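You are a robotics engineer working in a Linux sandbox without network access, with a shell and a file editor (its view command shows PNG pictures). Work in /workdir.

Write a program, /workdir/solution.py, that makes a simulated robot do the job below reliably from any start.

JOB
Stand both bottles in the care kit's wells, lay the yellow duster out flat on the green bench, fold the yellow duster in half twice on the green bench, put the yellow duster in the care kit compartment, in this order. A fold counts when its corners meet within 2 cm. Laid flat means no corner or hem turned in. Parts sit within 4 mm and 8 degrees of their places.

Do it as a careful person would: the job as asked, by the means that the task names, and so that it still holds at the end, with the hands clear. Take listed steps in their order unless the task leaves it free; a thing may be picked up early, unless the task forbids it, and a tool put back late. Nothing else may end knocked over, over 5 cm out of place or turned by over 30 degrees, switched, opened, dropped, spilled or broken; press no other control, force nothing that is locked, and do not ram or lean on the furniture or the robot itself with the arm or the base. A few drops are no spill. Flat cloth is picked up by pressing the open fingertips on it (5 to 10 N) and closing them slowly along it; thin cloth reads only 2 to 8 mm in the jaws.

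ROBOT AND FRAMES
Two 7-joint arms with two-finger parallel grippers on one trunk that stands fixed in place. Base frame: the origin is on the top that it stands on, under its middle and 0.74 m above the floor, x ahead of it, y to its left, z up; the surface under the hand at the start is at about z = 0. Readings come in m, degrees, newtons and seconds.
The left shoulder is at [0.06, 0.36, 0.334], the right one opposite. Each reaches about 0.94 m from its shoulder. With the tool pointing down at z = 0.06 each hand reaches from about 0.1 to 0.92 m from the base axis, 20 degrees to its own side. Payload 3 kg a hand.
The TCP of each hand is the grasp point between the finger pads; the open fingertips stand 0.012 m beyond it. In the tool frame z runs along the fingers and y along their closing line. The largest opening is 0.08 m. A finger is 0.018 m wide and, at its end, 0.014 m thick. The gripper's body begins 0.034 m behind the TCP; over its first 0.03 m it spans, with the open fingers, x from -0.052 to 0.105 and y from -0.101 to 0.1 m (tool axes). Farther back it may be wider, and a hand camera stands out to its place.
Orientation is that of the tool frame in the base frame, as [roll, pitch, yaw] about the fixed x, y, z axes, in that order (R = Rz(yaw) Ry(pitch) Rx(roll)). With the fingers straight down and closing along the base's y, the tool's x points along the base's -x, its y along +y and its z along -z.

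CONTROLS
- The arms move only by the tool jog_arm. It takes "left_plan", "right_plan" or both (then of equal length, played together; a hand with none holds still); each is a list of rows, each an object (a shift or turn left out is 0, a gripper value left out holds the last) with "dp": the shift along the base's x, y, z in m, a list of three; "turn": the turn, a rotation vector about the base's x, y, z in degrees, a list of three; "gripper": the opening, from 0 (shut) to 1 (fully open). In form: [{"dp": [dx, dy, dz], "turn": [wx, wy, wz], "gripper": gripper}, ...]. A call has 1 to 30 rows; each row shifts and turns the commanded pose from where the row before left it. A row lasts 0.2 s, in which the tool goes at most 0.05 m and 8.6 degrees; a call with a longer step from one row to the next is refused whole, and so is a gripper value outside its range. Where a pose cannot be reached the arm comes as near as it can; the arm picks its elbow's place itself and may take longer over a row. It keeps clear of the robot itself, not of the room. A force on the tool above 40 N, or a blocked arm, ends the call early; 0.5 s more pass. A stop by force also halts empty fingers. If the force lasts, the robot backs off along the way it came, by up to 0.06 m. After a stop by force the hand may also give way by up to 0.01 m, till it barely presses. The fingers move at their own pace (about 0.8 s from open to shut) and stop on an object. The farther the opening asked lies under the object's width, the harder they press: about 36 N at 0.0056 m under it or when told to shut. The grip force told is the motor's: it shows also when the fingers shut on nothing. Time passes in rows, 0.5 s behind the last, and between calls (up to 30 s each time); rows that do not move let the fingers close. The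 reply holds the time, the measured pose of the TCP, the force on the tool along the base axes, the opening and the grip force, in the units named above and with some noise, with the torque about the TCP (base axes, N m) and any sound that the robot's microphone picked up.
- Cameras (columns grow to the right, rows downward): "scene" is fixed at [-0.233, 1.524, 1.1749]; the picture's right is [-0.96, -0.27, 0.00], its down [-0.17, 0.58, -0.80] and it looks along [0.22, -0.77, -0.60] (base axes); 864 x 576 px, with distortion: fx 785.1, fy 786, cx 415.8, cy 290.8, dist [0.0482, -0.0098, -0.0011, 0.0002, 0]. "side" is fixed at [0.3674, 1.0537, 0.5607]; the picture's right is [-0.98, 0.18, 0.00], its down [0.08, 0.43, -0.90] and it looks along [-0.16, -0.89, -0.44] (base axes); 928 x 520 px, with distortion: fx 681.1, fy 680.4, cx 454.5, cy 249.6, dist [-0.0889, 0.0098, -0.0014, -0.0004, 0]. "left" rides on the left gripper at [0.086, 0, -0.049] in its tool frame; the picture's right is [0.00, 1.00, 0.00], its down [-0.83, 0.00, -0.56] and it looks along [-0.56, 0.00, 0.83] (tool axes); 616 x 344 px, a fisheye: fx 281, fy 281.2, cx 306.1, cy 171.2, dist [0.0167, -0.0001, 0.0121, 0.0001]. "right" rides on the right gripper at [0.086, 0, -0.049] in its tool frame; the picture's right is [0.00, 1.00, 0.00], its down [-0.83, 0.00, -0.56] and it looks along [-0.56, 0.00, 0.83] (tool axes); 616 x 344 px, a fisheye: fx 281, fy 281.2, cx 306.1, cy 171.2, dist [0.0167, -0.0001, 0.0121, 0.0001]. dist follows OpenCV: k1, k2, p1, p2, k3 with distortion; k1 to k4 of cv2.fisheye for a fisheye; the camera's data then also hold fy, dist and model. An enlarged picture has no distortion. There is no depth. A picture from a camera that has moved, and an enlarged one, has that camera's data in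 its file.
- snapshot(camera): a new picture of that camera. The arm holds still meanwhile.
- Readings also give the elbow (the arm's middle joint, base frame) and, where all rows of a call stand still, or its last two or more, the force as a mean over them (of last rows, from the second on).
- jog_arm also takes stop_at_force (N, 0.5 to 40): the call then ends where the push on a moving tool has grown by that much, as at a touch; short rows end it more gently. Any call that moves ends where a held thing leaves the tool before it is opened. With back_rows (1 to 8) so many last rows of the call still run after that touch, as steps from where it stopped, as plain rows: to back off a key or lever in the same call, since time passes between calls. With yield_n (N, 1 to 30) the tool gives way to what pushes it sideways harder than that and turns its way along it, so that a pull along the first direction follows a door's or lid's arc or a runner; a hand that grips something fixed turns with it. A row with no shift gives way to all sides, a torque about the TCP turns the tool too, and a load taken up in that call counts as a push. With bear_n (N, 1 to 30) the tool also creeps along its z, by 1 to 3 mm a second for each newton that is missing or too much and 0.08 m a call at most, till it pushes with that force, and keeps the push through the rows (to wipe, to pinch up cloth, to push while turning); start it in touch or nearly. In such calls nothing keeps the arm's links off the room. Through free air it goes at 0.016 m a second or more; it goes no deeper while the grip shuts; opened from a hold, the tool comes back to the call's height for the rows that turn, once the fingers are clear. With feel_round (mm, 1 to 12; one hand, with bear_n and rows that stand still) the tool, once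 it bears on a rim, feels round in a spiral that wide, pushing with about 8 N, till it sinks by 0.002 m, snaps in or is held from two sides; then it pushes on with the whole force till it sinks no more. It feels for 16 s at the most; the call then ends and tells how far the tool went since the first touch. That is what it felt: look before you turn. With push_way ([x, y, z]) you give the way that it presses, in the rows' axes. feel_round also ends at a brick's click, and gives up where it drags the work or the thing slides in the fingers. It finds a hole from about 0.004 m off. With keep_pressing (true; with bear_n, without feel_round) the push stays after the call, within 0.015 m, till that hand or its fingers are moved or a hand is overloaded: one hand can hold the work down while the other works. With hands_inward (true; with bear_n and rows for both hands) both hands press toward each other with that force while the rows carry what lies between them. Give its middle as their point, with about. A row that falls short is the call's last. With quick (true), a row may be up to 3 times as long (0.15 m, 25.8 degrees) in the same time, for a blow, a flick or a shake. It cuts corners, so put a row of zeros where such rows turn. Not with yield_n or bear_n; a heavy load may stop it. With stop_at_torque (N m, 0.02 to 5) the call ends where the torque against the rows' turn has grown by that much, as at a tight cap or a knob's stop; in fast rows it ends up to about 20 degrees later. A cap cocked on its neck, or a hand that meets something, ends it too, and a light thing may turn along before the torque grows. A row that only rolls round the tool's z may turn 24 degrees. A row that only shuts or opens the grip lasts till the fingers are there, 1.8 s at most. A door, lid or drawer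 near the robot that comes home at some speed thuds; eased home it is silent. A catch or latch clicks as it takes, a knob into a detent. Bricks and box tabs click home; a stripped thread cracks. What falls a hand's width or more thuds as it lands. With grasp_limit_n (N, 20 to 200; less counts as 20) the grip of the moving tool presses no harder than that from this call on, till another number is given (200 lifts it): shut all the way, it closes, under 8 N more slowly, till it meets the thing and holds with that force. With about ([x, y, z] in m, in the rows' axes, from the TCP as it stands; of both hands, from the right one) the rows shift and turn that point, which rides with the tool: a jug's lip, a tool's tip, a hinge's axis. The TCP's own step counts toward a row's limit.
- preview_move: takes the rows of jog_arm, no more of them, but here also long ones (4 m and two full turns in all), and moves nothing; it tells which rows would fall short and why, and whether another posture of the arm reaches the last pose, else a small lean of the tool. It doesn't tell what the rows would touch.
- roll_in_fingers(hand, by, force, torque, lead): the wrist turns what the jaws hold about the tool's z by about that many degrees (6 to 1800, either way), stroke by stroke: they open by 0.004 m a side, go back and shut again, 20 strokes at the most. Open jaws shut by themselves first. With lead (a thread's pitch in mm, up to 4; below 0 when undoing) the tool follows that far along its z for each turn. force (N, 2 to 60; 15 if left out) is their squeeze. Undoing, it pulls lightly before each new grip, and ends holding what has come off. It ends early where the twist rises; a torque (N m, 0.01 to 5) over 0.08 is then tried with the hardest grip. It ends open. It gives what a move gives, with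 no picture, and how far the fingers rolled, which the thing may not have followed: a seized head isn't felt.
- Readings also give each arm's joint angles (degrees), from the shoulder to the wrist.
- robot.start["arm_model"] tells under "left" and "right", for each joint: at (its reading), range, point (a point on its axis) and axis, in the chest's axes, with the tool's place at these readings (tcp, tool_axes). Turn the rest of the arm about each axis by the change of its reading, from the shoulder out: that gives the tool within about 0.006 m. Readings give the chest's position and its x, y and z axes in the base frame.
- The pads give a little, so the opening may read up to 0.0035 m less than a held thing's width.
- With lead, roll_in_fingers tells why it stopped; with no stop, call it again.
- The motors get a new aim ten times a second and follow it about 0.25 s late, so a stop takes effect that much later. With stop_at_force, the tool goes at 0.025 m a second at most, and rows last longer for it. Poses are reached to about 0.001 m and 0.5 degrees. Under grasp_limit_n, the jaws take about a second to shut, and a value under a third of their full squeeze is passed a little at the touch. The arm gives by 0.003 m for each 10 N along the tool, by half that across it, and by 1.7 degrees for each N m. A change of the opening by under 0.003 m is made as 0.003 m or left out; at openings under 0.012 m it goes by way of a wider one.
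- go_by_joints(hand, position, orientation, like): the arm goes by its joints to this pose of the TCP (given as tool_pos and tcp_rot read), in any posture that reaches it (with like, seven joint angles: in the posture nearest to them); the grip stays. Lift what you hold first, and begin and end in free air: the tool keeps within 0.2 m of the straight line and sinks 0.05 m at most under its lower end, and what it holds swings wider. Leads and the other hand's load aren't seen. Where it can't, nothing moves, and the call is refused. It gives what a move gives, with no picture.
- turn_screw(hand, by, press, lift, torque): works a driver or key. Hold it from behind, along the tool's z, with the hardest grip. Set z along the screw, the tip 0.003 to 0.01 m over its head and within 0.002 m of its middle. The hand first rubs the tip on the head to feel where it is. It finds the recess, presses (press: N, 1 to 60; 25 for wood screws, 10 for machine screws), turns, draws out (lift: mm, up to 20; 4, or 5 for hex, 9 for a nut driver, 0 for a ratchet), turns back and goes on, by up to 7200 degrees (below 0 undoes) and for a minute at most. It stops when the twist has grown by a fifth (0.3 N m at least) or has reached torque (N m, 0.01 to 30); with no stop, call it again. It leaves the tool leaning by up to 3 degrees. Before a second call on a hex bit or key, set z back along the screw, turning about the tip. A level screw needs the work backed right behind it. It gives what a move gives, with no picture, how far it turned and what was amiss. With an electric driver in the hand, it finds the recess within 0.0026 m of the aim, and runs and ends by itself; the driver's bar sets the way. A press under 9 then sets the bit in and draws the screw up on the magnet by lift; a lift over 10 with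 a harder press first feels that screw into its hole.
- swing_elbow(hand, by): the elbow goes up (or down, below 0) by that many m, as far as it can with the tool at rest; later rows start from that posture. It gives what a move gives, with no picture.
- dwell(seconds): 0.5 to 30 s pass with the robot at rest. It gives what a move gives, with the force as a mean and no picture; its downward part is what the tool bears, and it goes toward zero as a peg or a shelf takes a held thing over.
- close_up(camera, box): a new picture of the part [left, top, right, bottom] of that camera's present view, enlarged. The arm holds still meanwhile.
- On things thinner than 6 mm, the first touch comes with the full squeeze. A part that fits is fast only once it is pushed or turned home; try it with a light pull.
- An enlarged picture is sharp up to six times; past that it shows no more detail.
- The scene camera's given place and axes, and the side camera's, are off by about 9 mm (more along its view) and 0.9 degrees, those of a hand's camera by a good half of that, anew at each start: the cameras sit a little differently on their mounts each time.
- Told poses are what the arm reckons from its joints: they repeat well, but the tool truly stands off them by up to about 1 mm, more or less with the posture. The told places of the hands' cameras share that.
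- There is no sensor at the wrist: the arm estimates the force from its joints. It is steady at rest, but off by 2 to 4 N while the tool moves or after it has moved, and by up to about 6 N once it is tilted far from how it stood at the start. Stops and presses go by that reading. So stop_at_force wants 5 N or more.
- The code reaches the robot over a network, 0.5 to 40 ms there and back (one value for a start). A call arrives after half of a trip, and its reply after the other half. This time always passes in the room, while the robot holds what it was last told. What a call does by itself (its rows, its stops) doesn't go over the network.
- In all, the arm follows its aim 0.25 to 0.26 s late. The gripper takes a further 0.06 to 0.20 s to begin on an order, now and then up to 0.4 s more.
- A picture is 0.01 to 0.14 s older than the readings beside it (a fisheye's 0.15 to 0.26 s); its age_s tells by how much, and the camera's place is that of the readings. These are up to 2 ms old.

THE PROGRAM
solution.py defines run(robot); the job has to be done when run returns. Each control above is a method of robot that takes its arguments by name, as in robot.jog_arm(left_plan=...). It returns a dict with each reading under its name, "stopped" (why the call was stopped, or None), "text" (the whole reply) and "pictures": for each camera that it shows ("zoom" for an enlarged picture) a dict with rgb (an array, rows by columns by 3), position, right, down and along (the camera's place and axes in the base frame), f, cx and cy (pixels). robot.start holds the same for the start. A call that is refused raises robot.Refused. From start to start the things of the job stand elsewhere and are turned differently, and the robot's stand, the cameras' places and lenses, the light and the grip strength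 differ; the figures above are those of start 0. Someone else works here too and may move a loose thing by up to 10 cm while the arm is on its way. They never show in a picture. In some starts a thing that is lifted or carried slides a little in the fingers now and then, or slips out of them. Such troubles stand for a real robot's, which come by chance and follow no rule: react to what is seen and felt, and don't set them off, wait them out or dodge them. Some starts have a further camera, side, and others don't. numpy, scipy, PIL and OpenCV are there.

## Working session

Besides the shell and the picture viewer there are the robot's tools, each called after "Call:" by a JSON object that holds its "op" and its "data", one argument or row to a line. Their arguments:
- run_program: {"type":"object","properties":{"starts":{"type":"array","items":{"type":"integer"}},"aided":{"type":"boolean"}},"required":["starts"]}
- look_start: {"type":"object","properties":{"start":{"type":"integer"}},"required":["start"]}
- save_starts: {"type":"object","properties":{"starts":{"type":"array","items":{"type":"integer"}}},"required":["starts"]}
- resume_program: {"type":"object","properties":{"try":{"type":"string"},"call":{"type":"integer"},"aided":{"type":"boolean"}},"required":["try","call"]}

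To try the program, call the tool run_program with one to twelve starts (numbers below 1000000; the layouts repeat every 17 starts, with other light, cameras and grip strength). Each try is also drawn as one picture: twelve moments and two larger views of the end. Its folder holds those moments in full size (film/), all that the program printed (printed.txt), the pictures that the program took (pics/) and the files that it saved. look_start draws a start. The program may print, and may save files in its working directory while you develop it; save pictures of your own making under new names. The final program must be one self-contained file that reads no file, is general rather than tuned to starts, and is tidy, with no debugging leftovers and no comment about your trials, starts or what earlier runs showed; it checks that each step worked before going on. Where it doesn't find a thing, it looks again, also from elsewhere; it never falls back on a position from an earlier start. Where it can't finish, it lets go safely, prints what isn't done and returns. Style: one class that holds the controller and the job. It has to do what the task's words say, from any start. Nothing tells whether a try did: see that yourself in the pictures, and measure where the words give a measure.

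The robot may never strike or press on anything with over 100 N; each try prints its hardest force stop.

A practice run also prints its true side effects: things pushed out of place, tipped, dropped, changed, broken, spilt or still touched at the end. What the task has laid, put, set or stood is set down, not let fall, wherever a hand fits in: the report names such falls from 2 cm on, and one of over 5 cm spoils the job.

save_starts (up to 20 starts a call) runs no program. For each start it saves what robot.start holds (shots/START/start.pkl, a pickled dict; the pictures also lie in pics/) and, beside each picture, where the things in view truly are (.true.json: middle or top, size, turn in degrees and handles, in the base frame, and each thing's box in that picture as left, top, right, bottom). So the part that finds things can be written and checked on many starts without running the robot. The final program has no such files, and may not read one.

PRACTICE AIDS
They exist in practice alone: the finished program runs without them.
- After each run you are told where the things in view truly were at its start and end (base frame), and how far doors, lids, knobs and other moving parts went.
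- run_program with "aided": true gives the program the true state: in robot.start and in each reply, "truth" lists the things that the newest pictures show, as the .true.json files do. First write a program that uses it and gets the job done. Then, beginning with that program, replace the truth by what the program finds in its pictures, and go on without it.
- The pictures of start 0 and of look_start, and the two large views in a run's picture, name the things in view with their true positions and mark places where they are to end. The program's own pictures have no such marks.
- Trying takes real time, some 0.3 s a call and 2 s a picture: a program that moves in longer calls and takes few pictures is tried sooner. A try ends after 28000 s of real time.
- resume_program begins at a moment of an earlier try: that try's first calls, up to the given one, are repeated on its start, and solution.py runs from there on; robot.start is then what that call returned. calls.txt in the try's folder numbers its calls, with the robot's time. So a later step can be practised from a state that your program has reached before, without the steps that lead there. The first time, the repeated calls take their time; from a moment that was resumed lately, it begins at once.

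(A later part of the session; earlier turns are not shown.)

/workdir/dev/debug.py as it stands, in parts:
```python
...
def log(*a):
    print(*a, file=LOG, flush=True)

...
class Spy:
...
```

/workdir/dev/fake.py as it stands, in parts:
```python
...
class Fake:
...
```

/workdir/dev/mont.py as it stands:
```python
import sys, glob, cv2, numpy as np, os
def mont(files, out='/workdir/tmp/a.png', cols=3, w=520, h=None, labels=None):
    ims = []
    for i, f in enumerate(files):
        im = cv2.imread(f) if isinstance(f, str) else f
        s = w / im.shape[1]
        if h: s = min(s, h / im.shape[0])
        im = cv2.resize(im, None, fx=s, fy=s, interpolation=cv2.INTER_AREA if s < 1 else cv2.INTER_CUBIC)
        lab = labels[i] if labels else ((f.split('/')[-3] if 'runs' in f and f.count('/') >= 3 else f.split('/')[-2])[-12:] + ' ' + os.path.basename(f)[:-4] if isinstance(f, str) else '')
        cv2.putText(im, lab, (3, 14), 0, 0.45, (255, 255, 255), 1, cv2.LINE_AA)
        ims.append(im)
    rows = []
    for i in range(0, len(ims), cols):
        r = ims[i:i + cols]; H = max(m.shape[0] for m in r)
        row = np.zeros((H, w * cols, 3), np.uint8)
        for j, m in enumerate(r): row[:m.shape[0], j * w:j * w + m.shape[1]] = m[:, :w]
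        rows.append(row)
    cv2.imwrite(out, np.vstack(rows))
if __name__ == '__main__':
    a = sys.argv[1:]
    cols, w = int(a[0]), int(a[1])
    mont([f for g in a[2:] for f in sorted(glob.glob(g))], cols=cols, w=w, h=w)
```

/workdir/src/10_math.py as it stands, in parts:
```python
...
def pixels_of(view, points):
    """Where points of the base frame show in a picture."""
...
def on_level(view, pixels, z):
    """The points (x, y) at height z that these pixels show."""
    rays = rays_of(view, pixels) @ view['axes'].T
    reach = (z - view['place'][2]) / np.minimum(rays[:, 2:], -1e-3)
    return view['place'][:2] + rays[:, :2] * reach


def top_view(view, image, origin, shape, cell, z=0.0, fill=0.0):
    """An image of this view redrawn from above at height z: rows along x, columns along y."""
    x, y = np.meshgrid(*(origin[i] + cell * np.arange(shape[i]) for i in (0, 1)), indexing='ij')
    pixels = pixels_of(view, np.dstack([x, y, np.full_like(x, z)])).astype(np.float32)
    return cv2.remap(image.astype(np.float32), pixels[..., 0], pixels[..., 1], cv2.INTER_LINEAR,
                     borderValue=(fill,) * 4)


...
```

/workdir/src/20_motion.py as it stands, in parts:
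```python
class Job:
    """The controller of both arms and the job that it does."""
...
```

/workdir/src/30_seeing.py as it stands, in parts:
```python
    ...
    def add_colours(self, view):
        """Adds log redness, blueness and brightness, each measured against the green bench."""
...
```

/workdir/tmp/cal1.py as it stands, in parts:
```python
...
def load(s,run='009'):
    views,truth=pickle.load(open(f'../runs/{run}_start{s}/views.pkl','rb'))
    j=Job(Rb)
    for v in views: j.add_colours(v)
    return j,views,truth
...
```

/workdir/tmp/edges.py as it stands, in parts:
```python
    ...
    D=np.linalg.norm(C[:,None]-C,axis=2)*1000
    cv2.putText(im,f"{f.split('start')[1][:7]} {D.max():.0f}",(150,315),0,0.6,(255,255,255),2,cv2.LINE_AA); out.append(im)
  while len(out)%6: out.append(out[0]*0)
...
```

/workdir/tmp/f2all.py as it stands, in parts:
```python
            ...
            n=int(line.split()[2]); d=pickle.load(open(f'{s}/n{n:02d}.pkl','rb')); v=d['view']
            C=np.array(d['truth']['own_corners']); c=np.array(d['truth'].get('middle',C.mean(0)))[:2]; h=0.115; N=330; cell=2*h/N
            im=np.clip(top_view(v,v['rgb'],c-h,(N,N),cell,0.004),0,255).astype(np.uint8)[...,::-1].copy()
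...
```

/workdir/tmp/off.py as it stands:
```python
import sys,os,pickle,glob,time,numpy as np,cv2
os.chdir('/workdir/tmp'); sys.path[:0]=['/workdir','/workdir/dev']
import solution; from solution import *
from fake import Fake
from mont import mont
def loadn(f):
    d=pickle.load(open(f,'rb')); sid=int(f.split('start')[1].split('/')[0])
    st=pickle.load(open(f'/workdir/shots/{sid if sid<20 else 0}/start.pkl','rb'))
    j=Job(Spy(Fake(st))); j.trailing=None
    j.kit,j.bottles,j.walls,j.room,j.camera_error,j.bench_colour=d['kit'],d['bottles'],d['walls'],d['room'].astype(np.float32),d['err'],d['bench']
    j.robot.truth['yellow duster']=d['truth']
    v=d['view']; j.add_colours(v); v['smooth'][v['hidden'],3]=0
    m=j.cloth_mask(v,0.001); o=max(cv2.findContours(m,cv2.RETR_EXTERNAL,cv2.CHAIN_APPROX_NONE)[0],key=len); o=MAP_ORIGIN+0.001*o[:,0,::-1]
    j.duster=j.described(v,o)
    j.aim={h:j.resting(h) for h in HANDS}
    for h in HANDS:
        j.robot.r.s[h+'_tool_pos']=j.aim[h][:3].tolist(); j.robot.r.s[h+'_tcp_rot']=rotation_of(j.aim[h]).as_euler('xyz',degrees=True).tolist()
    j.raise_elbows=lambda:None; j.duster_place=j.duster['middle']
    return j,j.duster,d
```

View /workdir/tmp/a.png

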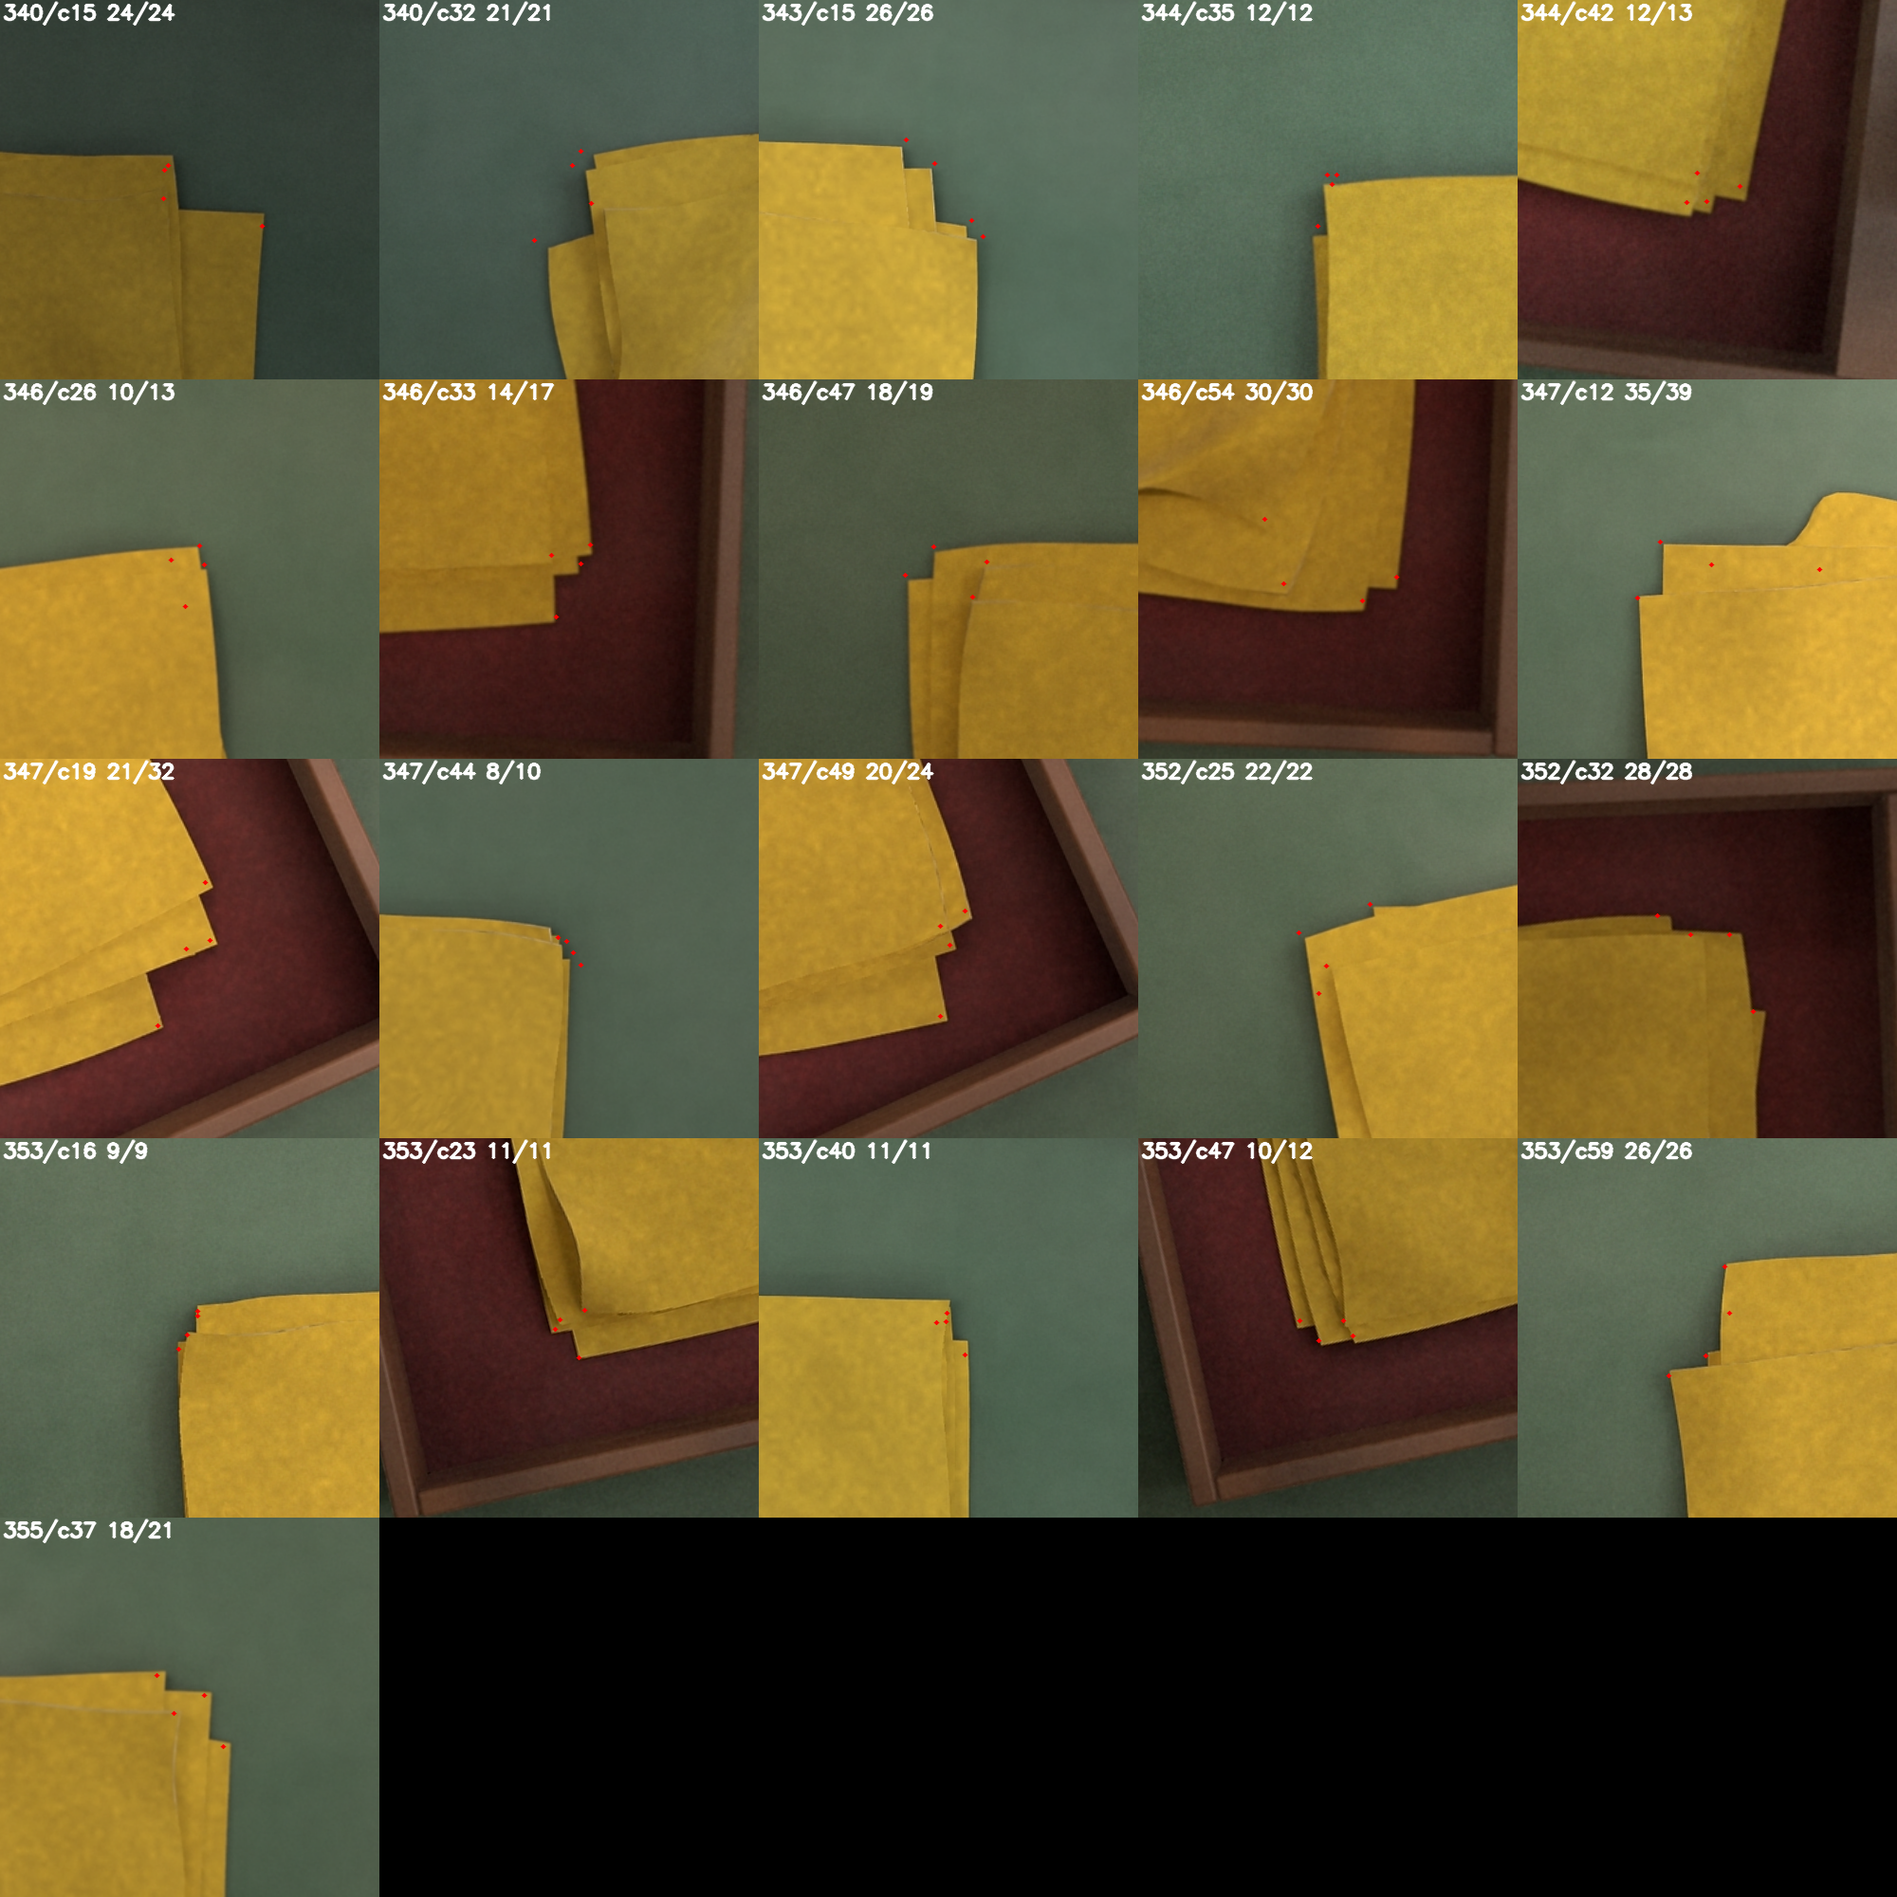

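```bash
cd /workdir; for k in tug wipe hem hang tips unfold slide drag fold1; do echo "$k: $(cat runs/090_start*/log.txt | awk -v k=$k '$1=="RES" && $2=="note" && $4==k {print $5}' | sort -n | awk '{a[NR]=$1} END {print NR, a[int(NR*0.5)], a[int(NR*0.75)], a[int(NR*0.9)], a[int(NR*0.95)], a[NR]}')"; done; grep -h '^touch' runs/090_start*/log.txt | grep -oE '0\.[0-9]+' | sort -n | awk '{a[NR]=$1} END {print NR, a[int(NR*0.5)], a[int(NR*0.9)], a[int(NR*0.98)], a[int(NR*0.99)]; for(i=NR-22;i<=NR;i++) printf "%s ", a[i]; print ""}'; cat src/20_motion.py
```

```text
tug: 100 5.9 12.7 18.3 29.0 40.5
wipe: 64 1.1 1.2 2.1 3.1 17.5
hem: 137 6.5 7.6 8.6 9.9 13.9
hang: 76 1.4 2.0 4.0 10.9 14.0
tips: 17 4.4 4.7 5.1 5.4 5.5
unfold: 13 18.0 19.6 21.1 21.6 22.2
slide: 15 2.2 3.1 8.3 8.3 8.4
drag: 8 1.6 6.3 8.6 8.6 8.6
fold1: 23 7.1 10.1 11.1 11.8 13.0
1145 0.0029 0.0049 0.0071 0.0087
0.0071 0.0071 0.0073 0.0073 0.0073 0.0076 0.0076 0.0083 0.0084 0.0086 0.0087 0.0094 0.0105 0.0109 0.0112 0.0122 0.0168 0.0189 0.0202 0.0252 0.0253 0.0371 0.05 


class Job:
    """The controller of both arms and the job that it does."""

    def __init__(self, robot):
        self.robot = robot
        self.state = robot.start
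        self.began = time.monotonic()
        self.aim = {hand: pose_of((0, 0), 0) for hand in HANDS}
        for hand in HANDS:
            self.aim[hand] = self.measured(hand)
        self.camera_error = {hand: np.zeros(6) for hand in HANDS}
        self.bench_colour = {}
        self.free = np.zeros(MAP_SHAPE, np.uint8)
        self.overhang = np.zeros(MAP_SHAPE, bool)
        self.room = None
        self.walls = None
        self.kit = None
        self.bottles = {}
        self.load = {}
        self.pinch_width = {}
        self.laid = np.zeros(2)
        self.tugged = 0.0
        self.duster_place = np.array([0.36, 0.28])
        self.chance = np.random.default_rng(0)

    # ------------------------------------------------------------------ moving

    def measured(self, hand):
        """The pose as the arm reads it, with the opening last asked for."""
        position = self.state[hand + '_tool_pos']
        return oriented(changed(self.aim[hand], xy=position[:2], z=position[2]),
                        Rotation.from_euler('xyz', self.state[hand + '_tcp_rot'], degrees=True))

    def move(self, *legs, step=0.045, **options):
        """Goes through legs, each {hand: pose} with an optional 'step' (m a row) or 'rows'.

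        Returns whether the hands got to the last pose without a stop.
        """
        hands = [hand for hand in HANDS if any(hand in leg for leg in legs)]
        if not hands:
            return True
        track, turn = [{hand: self.aim[hand] for hand in hands}], 22.0 if 'quick' in options else 8.0
        for leg in legs:
            begin = track[-1]
            shift = {hand: leg.get(hand, begin[hand]) - begin[hand] for hand in hands}
            rows = max(leg.get('rows', 1), *(
                int(np.ceil(max(np.linalg.norm(d[:3]) / leg.get('step', step), np.linalg.norm(d[3:6]) / turn) - 1e-6))
                for d in shift.values()))
            for row in range(1, rows + 1):
                track.append({hand: changed(begin[hand] + shift[hand] * row / rows,
                                            opening=begin[hand][6] + shift[hand][6]) for hand in hands})
        while len(track) > 1:
            part = track[:31]
            if self.play(part, options):
                track = track[len(part) - 1:]
            elif options or 'left the tool' not in str(self.state['stopped']) or not all(map(self.holds_cloth, hands)):
                return False
            else:
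                done = np.argmin([sum(np.linalg.norm((stop[hand] - self.aim[hand])[:3]) for hand in hands) for stop in part])
                track = [{hand: self.aim[hand] for hand in hands}] + track[done + 1:]
                if len(track) > 1:
                    track.insert(1, {hand: (track[0][hand] + track[1][hand]) / 2 for hand in hands})
        return True

    @staticmethod
    def rows_along(poses):
        """The rows of a plan that leads from each pose to the next."""
        return [{'dp': (after - before)[:3].tolist(),
                 'turn': (rotation_of(after) * rotation_of(before).inv()).as_rotvec(degrees=True).tolist(),
                 'gripper': float(np.clip(after[6] / FULL_OPENING, 0, 1))} for before, after in zip(poses, poses[1:])]

    def play(self, track, options):
        """One call of jog_arm along a track of poses."""
        plans = {hand + '_plan': self.rows_along([stop[hand] for stop in track]) for hand in track[0]}
        self.state = self.robot.jog_arm(**plans, **options)
        arrived = not self.state['stopped']
        for hand, goal in track[-1].items():
            self.aim[hand] = goal
            off = self.measured(hand) - goal
            if 'bear_n' not in options:
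                arrived = arrived and np.linalg.norm(off[:3]) < 0.012 and np.linalg.norm(off[3:6]) < 5
        for hand, goal in track[-1].items():
            if not arrived or 'bear_n' in options:
                self.aim[hand] = self.measured(hand)
        return arrived

    def margins(self, hand, poses):
        """How far (m) each pose is from the arm's limits and from touching the room; below 0 is bad."""
        poses = np.atleast_2d(poses)
        balls, slack, _ = arm_balls(hand, poses)
        if hand in self.load:
            balls = np.concatenate([balls, self.load[hand] + np.pad(poses[:, None, :3], ((0, 0), (0, 0), (0, 1)))], axis=1)
        return np.minimum(slack, self.clearance(hand, balls))

    def clearance(self, hand, balls):
        """How far each set of an arm's balls is from the robot's trunk, the walls and the things on the bench."""
        x, y, z, radius = np.moveaxis(balls, 2, 0)
        gaps = [ball_gap(balls[:, :14], MAST_BALLS), (z - radius)[:, 2:].min(axis=1) + 0.006]
        for owner in HANDS:
            gaps.append(ball_gap(balls[:, :14 if owner == hand else 20], BASE_BALLS + [*shoulder_of(owner), 0]))
        if self.room is not None:
            front, right = self.walls
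            gaps.append((np.minimum(front - x - np.where(z > 0.2, 0.025, 0.0), y - right) - radius).min(axis=1))
            cells = np.clip(np.rint((balls[..., :2] - MAP_ORIGIN) / MAP_CELL).astype(int), 0, np.array(MAP_SHAPE) - 1)
            above = np.maximum(z - CLUTTER_HEIGHT, 0)
            gaps.append((np.hypot(self.room[cells[..., 0], cells[..., 1]], above) - radius).min(axis=1))
        if self.kit is not None:
            local = np.abs(turned(balls[..., :2] - self.kit[:2], -self.kit[2]))
            outside = np.linalg.norm(np.maximum(local - KIT_HALF, 0), axis=-1)
            clear = np.hypot(outside, np.maximum(z - KIT_TOP, 0)) - radius
            inside = np.abs(turned(balls[:, :2, :2] - self.on_kit(COMPARTMENT_MIDDLE), -self.kit[2]))
            clear[:, :2] = np.maximum(clear[:, :2], (COMPARTMENT_HALF - inside).min(axis=(1, 2))[:, None] - radius[:, :2])
            gaps.append(clear.min(axis=1) + 0.004)
        for name, (place, floor) in self.bottles.items():
            outside = np.maximum(np.linalg.norm(balls[..., :2] - place, axis=-1) - BOTTLES[name]['radius'], 0)
            gaps.append((np.hypot(outside, np.maximum(z - floor - BOTTLES[name]['height'], 0)) - radius).min(axis=1))
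        return np.min(gaps, axis=0)

    def pair_margins(self, poses):
        """The margins of both arms at {hand: poses}, which includes the gap between them."""
        poses = {hand: np.atleast_2d(poses.get(hand, self.aim[hand])) for hand in HANDS}
        gap = ball_gap(*(arm_balls(hand, poses[hand])[0] for hand in HANDS)) - 0.005
        return np.minimum(gap, np.minimum(*(self.margins(hand, poses[hand]) for hand in HANDS)))

    def feasible(self, legs, allowance=0.002):
        """Whether the arms reach these legs without touching anything."""
        tracks = {hand: [leg.get(hand, self.resting(hand)) for leg in legs] for hand in HANDS}
        return self.pair_margins(tracks).min() > -allowance

    def on_kit(self, local):
        return self.kit[:2] + turned(local, self.kit[2])

    def carry(self, hand, goal):
        """Takes a loaded hand to the goal: up to the goal's height, and across past everything."""
        first = changed(self.aim[hand], z=max(self.aim[hand][2], goal[2]))
        middle = (first + goal) / 2
        vias = np.array([changed(middle, xy=middle[:2] + shift) for shift in grid(*[np.arange(-3, 4) * 0.05] * 2)])
        share = np.linspace(0, 1, 9)[1:, None, None]
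        samples = np.concatenate([first + (vias - first) * share, vias + (goal - vias) * share[:-1]])
        ends = min(0.008, *self.margins(hand, [first, goal]))
        lack = np.maximum(ends - self.margins(hand, samples.reshape(-1, 7)).reshape(-1, len(vias)).min(axis=0), 0)
        length = sum(np.linalg.norm((vias - end)[:, :2], axis=1) for end in (first, goal))
        return self.move({hand: first}, {hand: vias[np.argmin(length + 100 * lack)]}, {hand: goal}, step=0.012)

    def arm_at(self, hand, joints):
        """The TCP, the tool's axes, the wrist and the elbow at each row of joint angles."""
        start = self.robot.start
        model, joints = start['arm_model'][hand], np.atleast_2d(joints)
        tips = model['tcp'] + np.vstack([np.zeros(3), model['tool_axes']])
        points = np.tile([model['point'][3], model['point'][5], *tips], (len(joints), 1, 1))
        for index in reversed(range(7)):
            turn = Rotation.from_rotvec(np.outer(model['at'][index] - joints[:, index], unit(model['axis'][index])), degrees=True)
            beyond, pivot = slice((index > 2) + (index > 4), None), model['point'][index]
            points[:, beyond] = (points[:, beyond] - pivot) @ turn.as_matrix() + pivot
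        points += start['chest position']
        return points[:, 2], (points[:, 3:] - points[:, 2:3]).transpose(0, 2, 1), points[:, 1], points[:, 0]

    def joints_for(self, hand, pose):
        """The joint angles that reach a pose with the elbow up, or None."""
        axes, direction = rotation_of(pose).as_matrix(), bearing(pose[:3] - shoulder_of(hand))

        def misfit(joints):
            places, turns, _, _ = self.arm_at(hand, joints)
            return np.concatenate([places[0] - pose[:3], 0.2 * (turns[0] - axes).ravel(), joints[2:3] * 1e-4])

        guess = [-SIDE[hand] * direction, 10, 0, 110, 0, 60, SIDE[hand] * (pose[3] - direction)]
        fit = least_squares(misfit, np.clip(guess, *JOINT_LIMITS), bounds=JOINT_LIMITS, max_nfev=40)
        return fit.x if np.abs(fit.fun[:12]).max() < 0.002 else None

    def stations(self, hand, goal):
        """(pose, joint angles) by which an arm may pass, from where it is to a goal; None if that is out of reach."""
        here = self.aim[hand]
        poses = [self.resting(hand)] + [changed(pose, z=max(pose[2] + 0.06, 0.24)) for pose in (here, goal)]
        poses += [changed((here + goal) / 2, z=0.3, pitch=0, roll=0), changed(self.resting(hand), yaw=goal[3], pitch=0), goal]
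        stations = [(here, np.array(self.state[hand + '_joint angles']))]
        stations += [(pose, self.joints_for(hand, pose)) for pose in poses]
        return None if stations[-1][1] is None else [station for station in stations if station[1] is not None]

    def swing_costs(self, hand, stations):
        """For each pair of stations: the arm's balls on the way by the joints, and what that way costs."""
        joints = np.array([station[1] for station in stations])
        shifts = joints[None] - joints[:, None]
        samples = joints[:, None, None] + shifts[:, :, None] * np.linspace(0, 1, 15)[:, None]
        places, axes, wrist, elbow = self.arm_at(hand, samples.reshape(-1, 7))
        balls = enclosing_balls(hand, places, axes, np.full(len(places), FULL_OPENING), wrist, elbow)
        gaps = np.minimum(self.clearance(hand, balls), places[:, 2] - 0.06).reshape(samples.shape[:3])
        lack = np.maximum(np.minimum(0.012, gaps[..., [0, -1]].min(axis=2) - 0.002) - gaps.min(axis=2), 0)
        span = np.abs(shifts).max(axis=2)
        costs = np.where(span < 4, 0.01, 1 + span / 60) + 1000 * (lack + np.maximum(-gaps[..., -1], 0))
        return balls.reshape(*samples.shape[:3], -1, 4), costs

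    def swings(self, goals, barred):
        """The (hand, pose, joint angles) by which the arms get to their goals, one move after another, or None."""
        stations = {hand: self.stations(hand, goals[hand]) for hand in HANDS}
        if None in stations.values():
            return None
        ways = {hand: self.swing_costs(hand, stations[hand]) for hand in HANDS}
        counts = [len(stations[hand]) for hand in HANDS]
        graph = np.zeros(counts * 2)
        for hand, parked in itertools.product(HANDS, range(max(counts))):
            if parked < len(stations[OTHER[hand]]):
                moving, standing = ways[hand][0], ways[OTHER[hand]][0][parked, parked, 0]
                tips = np.linalg.norm(moving[..., :2, :3].mean(axis=-2) - standing[:2, :3].mean(axis=0), axis=-1)
                gaps = np.minimum(ball_gap(moving, standing), tips - SWING_DISTANCE)
                costs = ways[hand][1] + 300 * np.maximum(0.012 - gaps[..., 1:].min(axis=2), 0)
                poses = np.array([station[0][:6] for station in stations[hand]])
                for ends in barred[hand]:
                    costs += 50 * np.outer(*(np.abs(poses - end[:6]).max(axis=1) < 0.01 for end in ends))
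                costs[1:, 0] = 0
                graph[np.s_[:, parked, :, parked] if hand == LEFT else np.s_[parked, :, parked, :]] += costs
        previous = dijkstra(graph.reshape(np.prod(counts), -1), indices=0, return_predecessors=True)[1]
        node, moves = len(previous) - 1, []
        while node > 0:
            after, node = divmod(node, counts[1]), previous[node]
            which = int(after[0] == node // counts[1])
            moves.insert(0, (HANDS[which], *stations[HANDS[which]][after[which]]))
        return moves

    def travel(self, goals):
        """Takes empty hands to their goals through free air; a hand without a goal goes to rest.

        Returns whether they got there.
        """
        goals = {hand: goals.get(hand, self.resting(hand)) for hand in HANDS}
        barred = {hand: [] for hand in HANDS}
        for attempt in range(5):
            self.shift(self.parted(self.aim))
            if attempt == 3:
                self.shift({hand: changed(pose, pose[:2] + [0, 0.08 * SIDE[hand]], max(pose[2], 0.24))
                            for hand, pose in self.aim.items() if SIDE[hand] * pose[1] < 0.3})
            moves = self.swings(self.parted(goals), barred)
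            if moves is None:
                break
            for hand, pose, joints in moves:
                begin = self.aim[hand]
                if not self.swing(hand, pose, joints):
                    barred[hand].append((begin, pose))
                    break
            else:
                if self.shift(goals):
                    return True
        log('RES travel failed', goals)
        return False

    def shift(self, poses):
        """Moves those hands that aren't at these poses yet."""
        return self.move({hand: pose for hand, pose in poses.items() if not np.allclose(pose, self.aim[hand], atol=1e-3)})

    @staticmethod
    def parted(poses):
        """The poses of both hands raised and drawn apart as far as a move by the joints wants."""
        line = poses[LEFT][:3] - poses[RIGHT][:3]
        away = unit(line[:2]) * max(SWING_DISTANCE + 0.03 - np.linalg.norm(line), 0) / 2
        return {hand: changed(pose, pose[:2] + SIDE[hand] * away, max(pose[2], TRAVEL_HEIGHT)) for hand, pose in poses.items()}

    def swing(self, hand, pose, joints):
        """Moves an arm by its joints, unless it is nearly there. Returns whether it arrived."""
        if np.abs(joints - self.state[hand + '_joint angles']).max() < 4:
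            return True
        try:
            self.state = self.robot.go_by_joints(hand=hand, position=pose[:3].tolist(), like=joints.tolist(),
                                                 orientation=rotation_of(pose).as_euler('xyz', degrees=True).tolist())
        except self.robot.Refused as refusal:
            log('RES refused', refusal, hand, pose, joints, self.state[hand + '_joint angles'])
            line = np.linspace(self.aim[hand], changed(pose, opening=self.aim[hand][6]), 12)
            return self.pair_margins({hand: line}).min() > 0 and self.move({hand: line[-1]})
        self.aim[hand] = changed(pose, opening=self.aim[hand][6])
        log('   swing', hand, pose, joints, self.state[hand + '_joint angles'], self.measured(hand) - pose, self.state['stopped'])
        if self.state['stopped']:
            self.aim[hand] = self.measured(hand)
        return not self.state['stopped']

    def reachable(self, legs):
        """Whether the robot expects to get through these legs from where it is."""
        plans = {hand + '_plan': self.rows_along([self.aim[hand]] + [leg[hand] for leg in legs]) for hand in legs[0]}
        text = self.robot.preview_move(**plans)['text']
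        log('RES preview' if 'fall short' in text else '  preview', text)
        return 'fall short' not in text

    def lean_options(self, hand, track, leans):
        """Each pose of a track in all leans, and what each costs; on the bench both fingertips stay level."""
        poses = changed(np.repeat(track[:, None], len(leans), axis=1), pitch=leans[:, 0], roll=leans[:, 1])
        costs = np.where(track[:, 2:3] < 0.03, (leans[:, 0] / 20) ** 2 + 100 * np.abs(leans[:, 1]),
                         np.sum((leans / 60) ** 2, axis=1))
        balls, _, twist = arm_balls(hand, poses.reshape(-1, 7))
        outward = track[:, :2] - shoulder_of(hand)[:2]
        outward = np.repeat(outward / np.linalg.norm(outward, axis=1, keepdims=True), len(leans), axis=0)
        cramped = np.maximum(-0.13 - np.sum((balls[:, ELBOW, :2] - shoulder_of(hand)[:2]) * outward, axis=1), 0)
        lack = np.maximum(0.01 - self.margins(hand, poses.reshape(-1, 7)), 0)
        strain = 1000 * lack + 15 * cramped + np.maximum(twist - 65, 0) / 12
        return poses, costs + strain.reshape(costs.shape), balls.reshape(*costs.shape, -1, 4)

    def best_leans(self, options, stiffness=0.005):
        """The cost and {hand: track} of the leans that suit both arms; a hand without options rests.

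        Each degree by which a lean changes along the way costs as much as stiffness.
        """
        options, leans = dict(options), LEANS[len(options)]
        count = len(next(iter(options.values()))[0])
        for hand in set(HANDS) - set(options):
            rest = self.resting(hand)
            options[hand] = [np.tile(part, (count,) + (1,) * part.ndim) for part in (
                rest[None], np.zeros(1), arm_balls(hand, rest)[0])]
        (left, left_costs, left_balls), (right, right_costs, right_balls) = (options[hand] for hand in HANDS)
        gap = ball_gap(left_balls[:, :, None], right_balls[:, None])
        costs = (left_costs[:, :, None] + right_costs[:, None] + 600 * np.maximum(0.005 - gap, 0)
                 + 40 * np.maximum(0.03 - gap, 0)).reshape(count, -1)
        pairs = np.array(np.unravel_index(np.arange(costs.shape[1]), gap.shape[1:]))
        change = stiffness * sum(np.abs(leans[:, None] - leans).sum(axis=2)[np.ix_(picks, picks)] for picks in pairs)
        for stop in range(1, count):
            costs[stop] += (costs[stop - 1] + change).min(axis=1)
        path = [np.argmin(costs[-1])]
        for stop in reversed(range(count - 1)):
            path.insert(0, np.argmin(costs[stop] + change[path[0]]))
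        return costs[-1].min(), {LEFT: left[range(count), pairs[0, path]], RIGHT: right[range(count), pairs[1, path]]}

    def leaned(self, tracks, stiffness=0.005):
        """The legs along {hand: track}, with leans that keep the arms within reach and off everything."""
        options = {hand: self.lean_options(hand, np.array(track), LEANS[len(tracks)]) for hand, track in tracks.items()}
        leaned = self.best_leans(options, stiffness)[1]
        return [dict(zip(tracks, poses)) for poses in zip(*(leaned[hand] for hand in tracks))]

    def plans_for(self, ways, stiffness=0.005):
        """Yields plans for these ways, the cheapest first, with hands, yaws and leans picked.

        A way is (cost, tracks, plays): one or two tracks of upright poses, and by how many degrees the yaw of
        each may differ. A plan is the cost, the way's index, and the legs, whose hands come in the tracks' order.
        """
        candidates, ready = [], []
        for index, (cost, tracks, plays) in enumerate(ways):
            options = [{hand: [] for hand in HANDS} for _ in tracks]
            for (number, track), hand in itertools.product(enumerate(tracks), HANDS):
                for flip, play in itertools.product(range(-360, 361, 180), {-plays[number], 0, plays[number]}):
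                    yaws = track[:, 3] + flip + play
                    if np.abs(yaws).max() < 200:
                        option = self.lean_options(hand, changed(track, yaw=yaws), LEANS[len(tracks)])
                        crossing = np.maximum(-SIDE[hand] * track[:, 1], 0)
                        crossing = 4 * crossing.mean() + 60 * max(crossing.max() - 0.17, 0)
                        options[number][hand].append((abs(play) / 60 + np.abs(yaws).mean() / 200 + crossing, option))
            for hands in itertools.permutations(HANDS, len(tracks)):
                for choice in itertools.product(*(option[hand] for option, hand in zip(options, hands))):
                    extra = cost + sum(part[0] for part in choice)
                    bound = extra + sum(part[1][1].min(axis=1).sum() for part in choice)
                    candidates.append((bound, extra, index, {hand: part[1] for hand, part in zip(hands, choice)}))
        for bound, extra, index, options in sorted(candidates, key=lambda candidate: candidate[0])[:24]:
            while ready and ready[0][0] <= bound:
                yield ready.pop(0)
            cost, tracks = self.best_leans(options, stiffness)
            ready.append((cost + extra, index, [dict(zip(options, poses)) for poses in zip(*map(tracks.get, options))]))
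            ready.sort(key=lambda plan: plan[0])
        yield from ready

    def approach(self, plans, limit, checked=1):
        """Goes above the start of the first plan that costs less than limit and whose first legs the robot reaches.

        Returns its index and legs, or None for both.
        """
        for cost, index, legs in itertools.islice(plans, 4):
            log('  option', round(cost, 1), index, legs[0])
            if cost > limit:
                break
            if self.travel(self.above(legs[0], 0.05)) and self.reachable(legs[:checked]):
                self.note(legs[0], cost)
                return index, legs
        return None, None

    @staticmethod
    def resting(hand):
        """A pose high on the hand's own side, out of the other's way."""
        return pose_of((0.5, 0.37 * SIDE[hand]), 0.3, 0, 10)

    def rests(self, hand):
        return np.allclose(self.aim[hand], self.resting(hand), atol=0.01)
```

```bash
cd /workdir/tmp; cat > inner.py <<'E'
import sys; from off import *
out=[]
def ridge(img):
    best=0
    y,x=np.mgrid[-24:25,-24:25]
    for a in np.radians(np.arange(0,180,7.5)):
        u,v=x*np.cos(a)+y*np.sin(a),y*np.cos(a)-x*np.sin(a)
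        g=np.exp(-u**2/(2*11**2)-v**2/(2*1.0**2))
        k=g*v; k/=np.abs(k).sum()/2
        best=np.maximum(best,np.abs(cv2.filter2D(img,-1,k.astype(np.float32))))
    return best
for f in sorted(glob.glob('/workdir/runs/0[89]*/c*F2a*.pkl')):
    d=pickle.load(open(f,'rb')); v=d['view']; C=np.array(d['truth']['own_corners'])
    point=np.asarray(d['point'])[:2]; count,cell=400,0.0003; origin=point-count*cell/2
    mask=(top_view(v,v['yellow'],origin,(count,count),cell,0.003)>0.5).astype(np.uint8)
    L=top_view(v,np.log(v['rgb'][...,:2].mean(axis=2)+4).astype(np.float32),origin,(count,count),cell,0.003).astype(np.float32)
    R=ridge(L); dist=cv2.distanceTransform(mask,cv2.DIST_L2,3)*cell
    yy,xx=np.mgrid[:count,:count]; near=np.hypot(yy-200,xx-200)*cell<0.04
    med=np.median(R[(dist>0.008)&near])
    vals=[R[(dist>t)&near].max() for t in (0.009,0.012,0.015)]
    D=np.linalg.norm(C[:,None]-C,axis=2)*1000
    print(f.split('start')[1][:7],round(D.max()),np.round(med,4),np.round(vals,3),np.round(np.array(vals)/med,1))
    im=cv2.cvtColor(np.clip(R*3000*(dist>0.002),0,255).astype(np.uint8),cv2.COLOR_GRAY2BGR)
    P=on_level(v,pixels_of(v,C),0.003)
    for p in P: cv2.circle(im,tuple(int(round(t)) for t in ((p[:2]-origin)/cell)[::-1]),3,(0,0,255),-1,cv2.LINE_AA)
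    im=im[50:350,50:350].copy()
    cv2.putText(im,f"{f.split('start')[1][:7]} {D.max():.0f}",(3,20),0,0.7,(0,255,255),2,cv2.LINE_AA); out.append(im)
while len(out)%6: out.append(out[0]*0)
cv2.imwrite('a.png',np.vstack([np.hstack(out[i:i+6]) for i in range(0,len(out),6)]))
E
python3 inner.py
```

```text
Traceback (most recent call last):
  File "/workdir/tmp/inner.py", line 15, in <module>
    mask=(top_view(v,v['yellow'],origin,(count,count),cell,0.003)>0.5).astype(np.uint8)
                     ~^^^^^^^^^^
KeyError: 'yellow'
```

View /workdir/tmp/a.png

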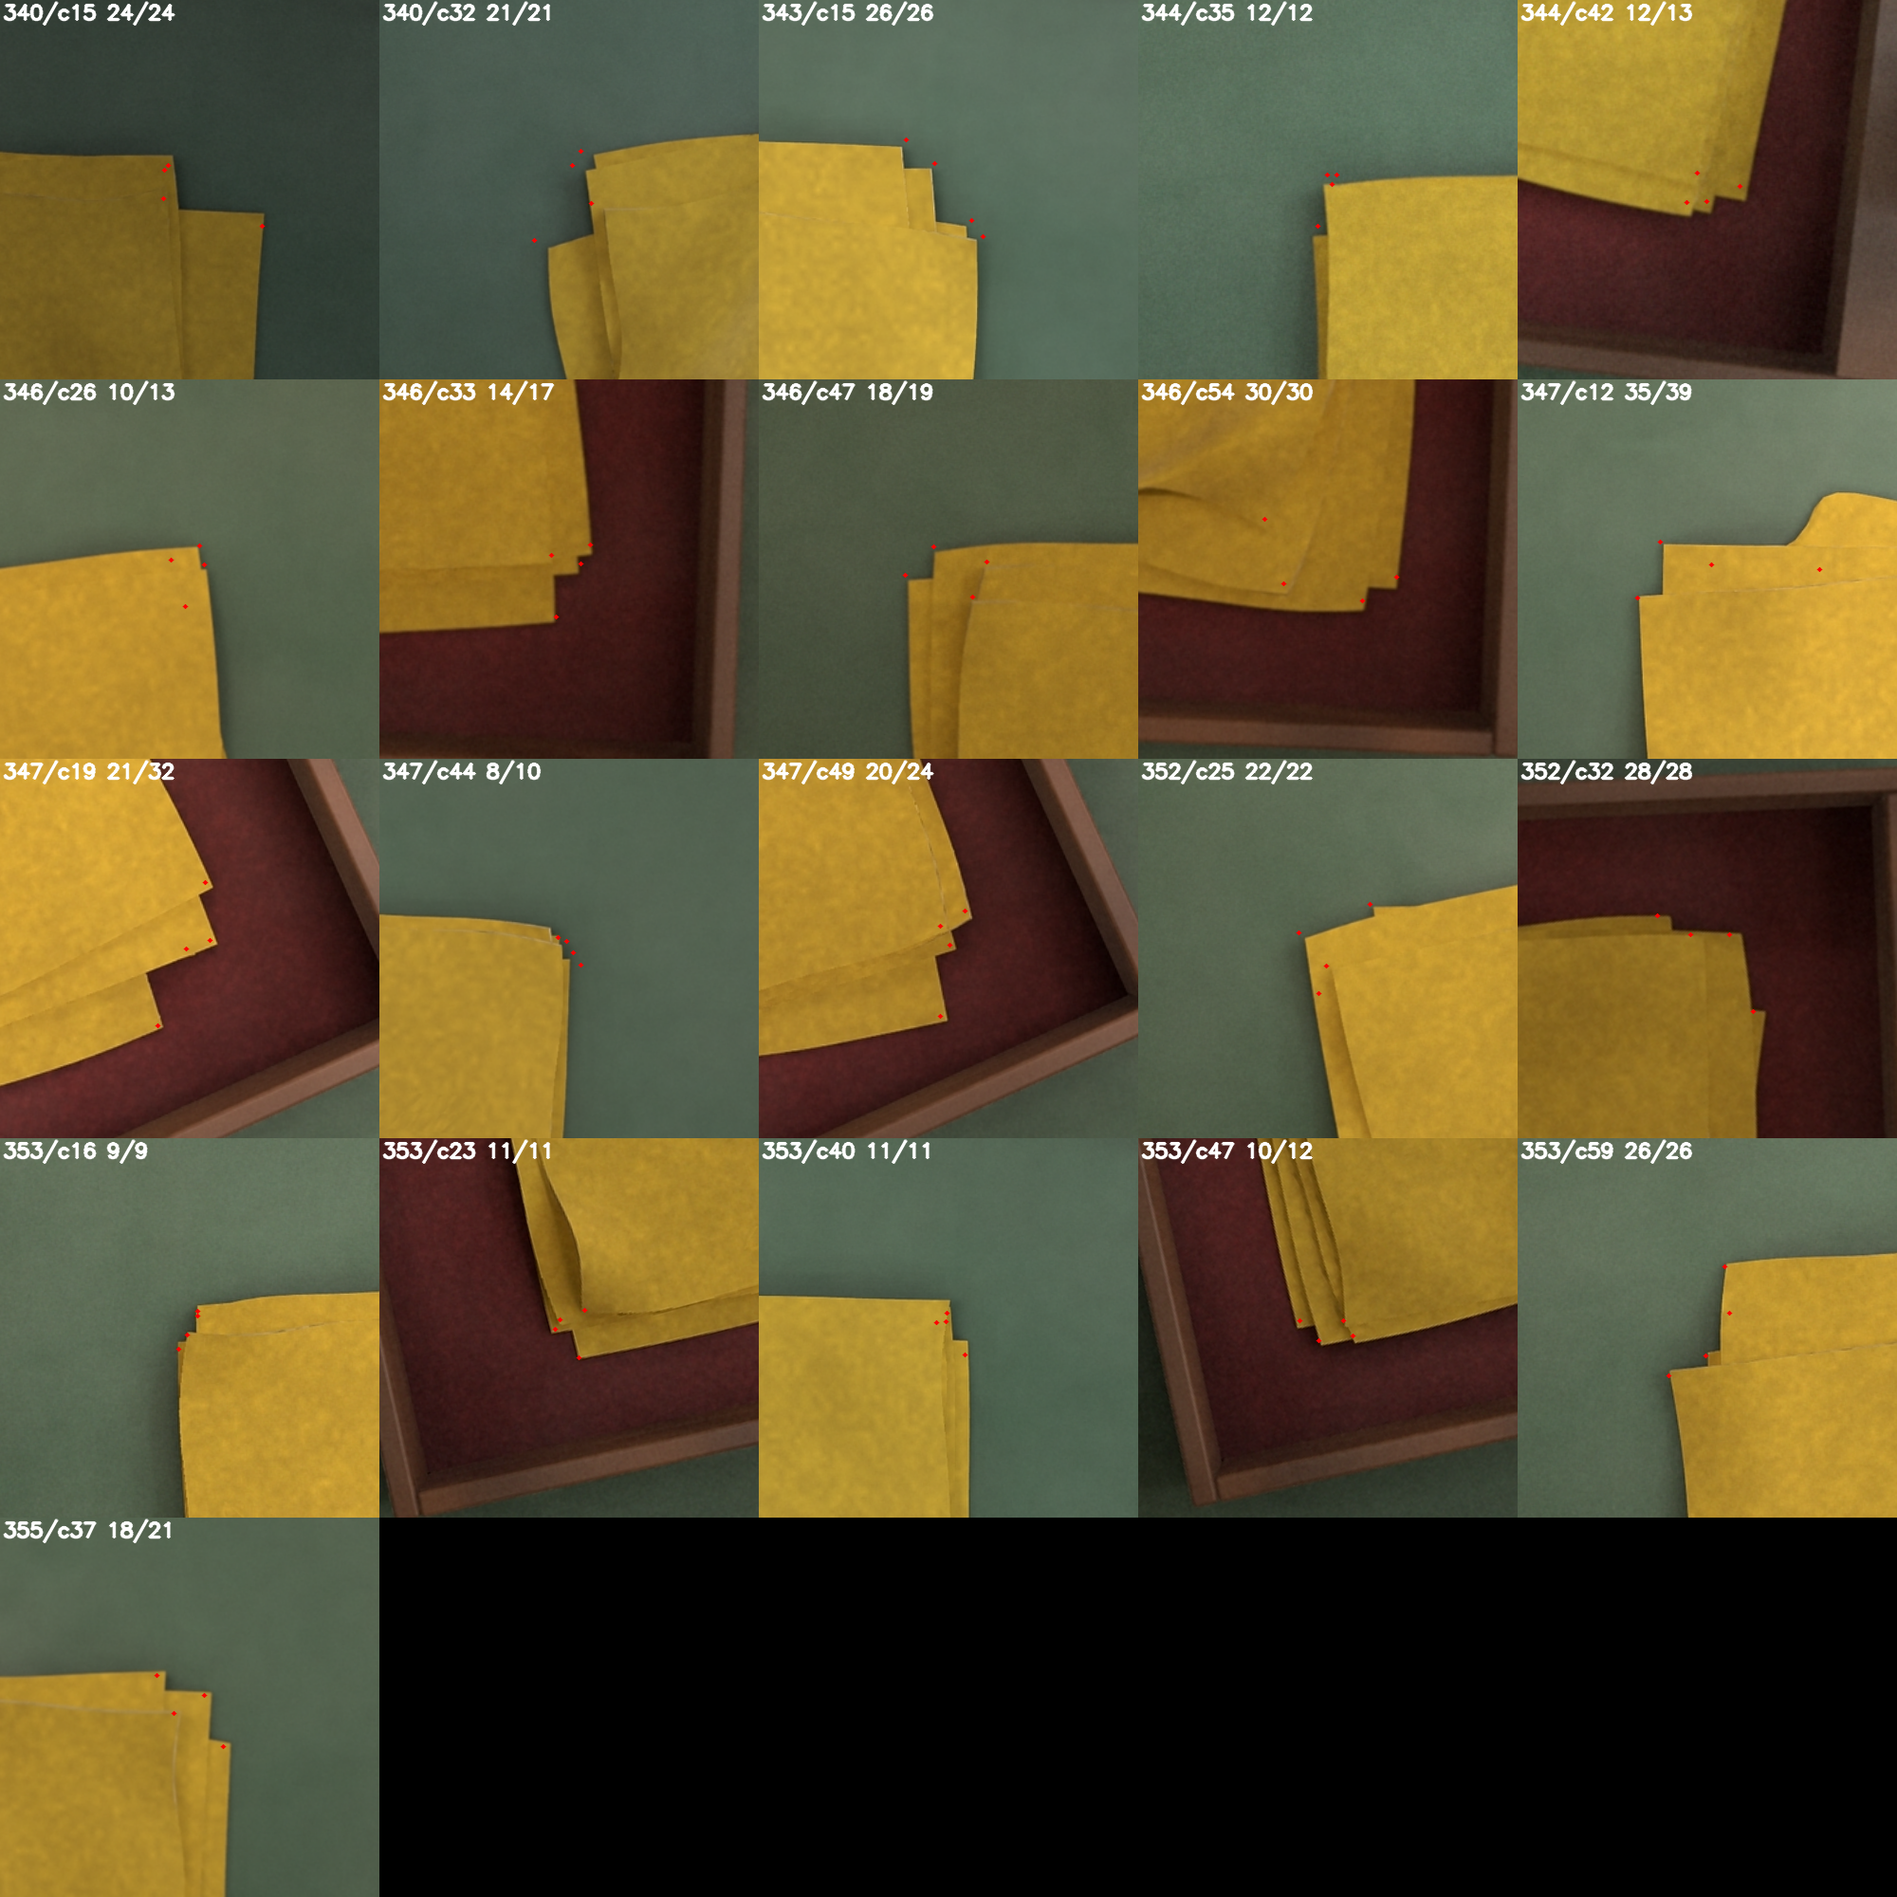

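```bash
cd /workdir/tmp; cat > loadc.py <<'E'
from off import *
_st=pickle.load(open('/workdir/shots/0/start.pkl','rb'))
J=Job(Spy(Fake(_st)))
def loadc(f):
    d=pickle.load(open(f,'rb')); v=d['view']; J.bench_colour=d['bench']; J.add_colours(v)
    return d,v,np.array(d['truth']['own_corners'])
E
sed -i 's/^import sys; from off import \*/import sys; from loadc import */; s/d=pickle.load(open(f,.rb.)); v=d\[.view.\]; C=np.array(d\[.truth.\]\[.own_corners.\])/d,v,C=loadc(f)/' inner.py; python3 inner.py
```

```text
212/c03 21 0.0136 [0.049 0.048 0.045] [3.6 3.5 3.3]
212/c03 18 0.0131 [0.046 0.046 0.037] [3.5 3.5 2.8]
340/c15 24 0.0147 [0.162 0.162 0.157] [11.  11.  10.7]
340/c32 21 0.0154 [0.251 0.186 0.032] [16.4 12.1  2.1]
343/c15 26 0.0117 [0.026 0.026 0.026] [2.3 2.3 2.3]
344/c35 12 0.0127 [0.028 0.028 0.028] [2.2 2.2 2.2]
344/c42 13 0.0144 [0.072 0.034 0.029] [5.  2.3 2. ]
346/c26 13 0.0117 [0.027 0.027 0.027] [2.3 2.3 2.3]
346/c33 17 0.0136 [0.127 0.106 0.028] [9.3 7.8 2. ]
346/c47 19 0.0139 [0.299 0.173 0.027] [21.5 12.5  1.9]
346/c54 30 0.0159 [0.149 0.149 0.149] [9.4 9.4 9.4]
347/c12 39 0.0136 [0.061 0.057 0.028] [4.5 4.2 2.1]
347/c19 32 0.0136 [0.106 0.092 0.082] [7.8 6.8 6. ]
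347/c44 10 0.012 [0.028 0.028 0.028] [2.4 2.4 2.4]
347/c49 24 0.0143 [0.099 0.099 0.072] [6.9 6.9 5. ]
352/c25 22 0.0123 [0.034 0.026 0.026] [2.7 2.1 2.1]
352/c32 28 0.014 [0.096 0.029 0.029] [6.9 2.1 2.1]
353/c16 9 0.0131 [0.032 0.03  0.03 ] [2.5 2.3 2.3]
353/c23 11 0.0153 [0.606 0.062 0.033] [39.5  4.1  2.2]
353/c40 11 0.0125 [0.03 0.03 0.03] [2.4 2.4 2.4]
353/c47 12 0.016 [0.449 0.397 0.038] [28.  24.8  2.4]
353/c59 26 0.014 [0.086 0.084 0.076] [6.2 6.  5.5]
355/c37 21 0.0124 [0.086 0.027 0.025] [6.9 2.2 2. ]
```

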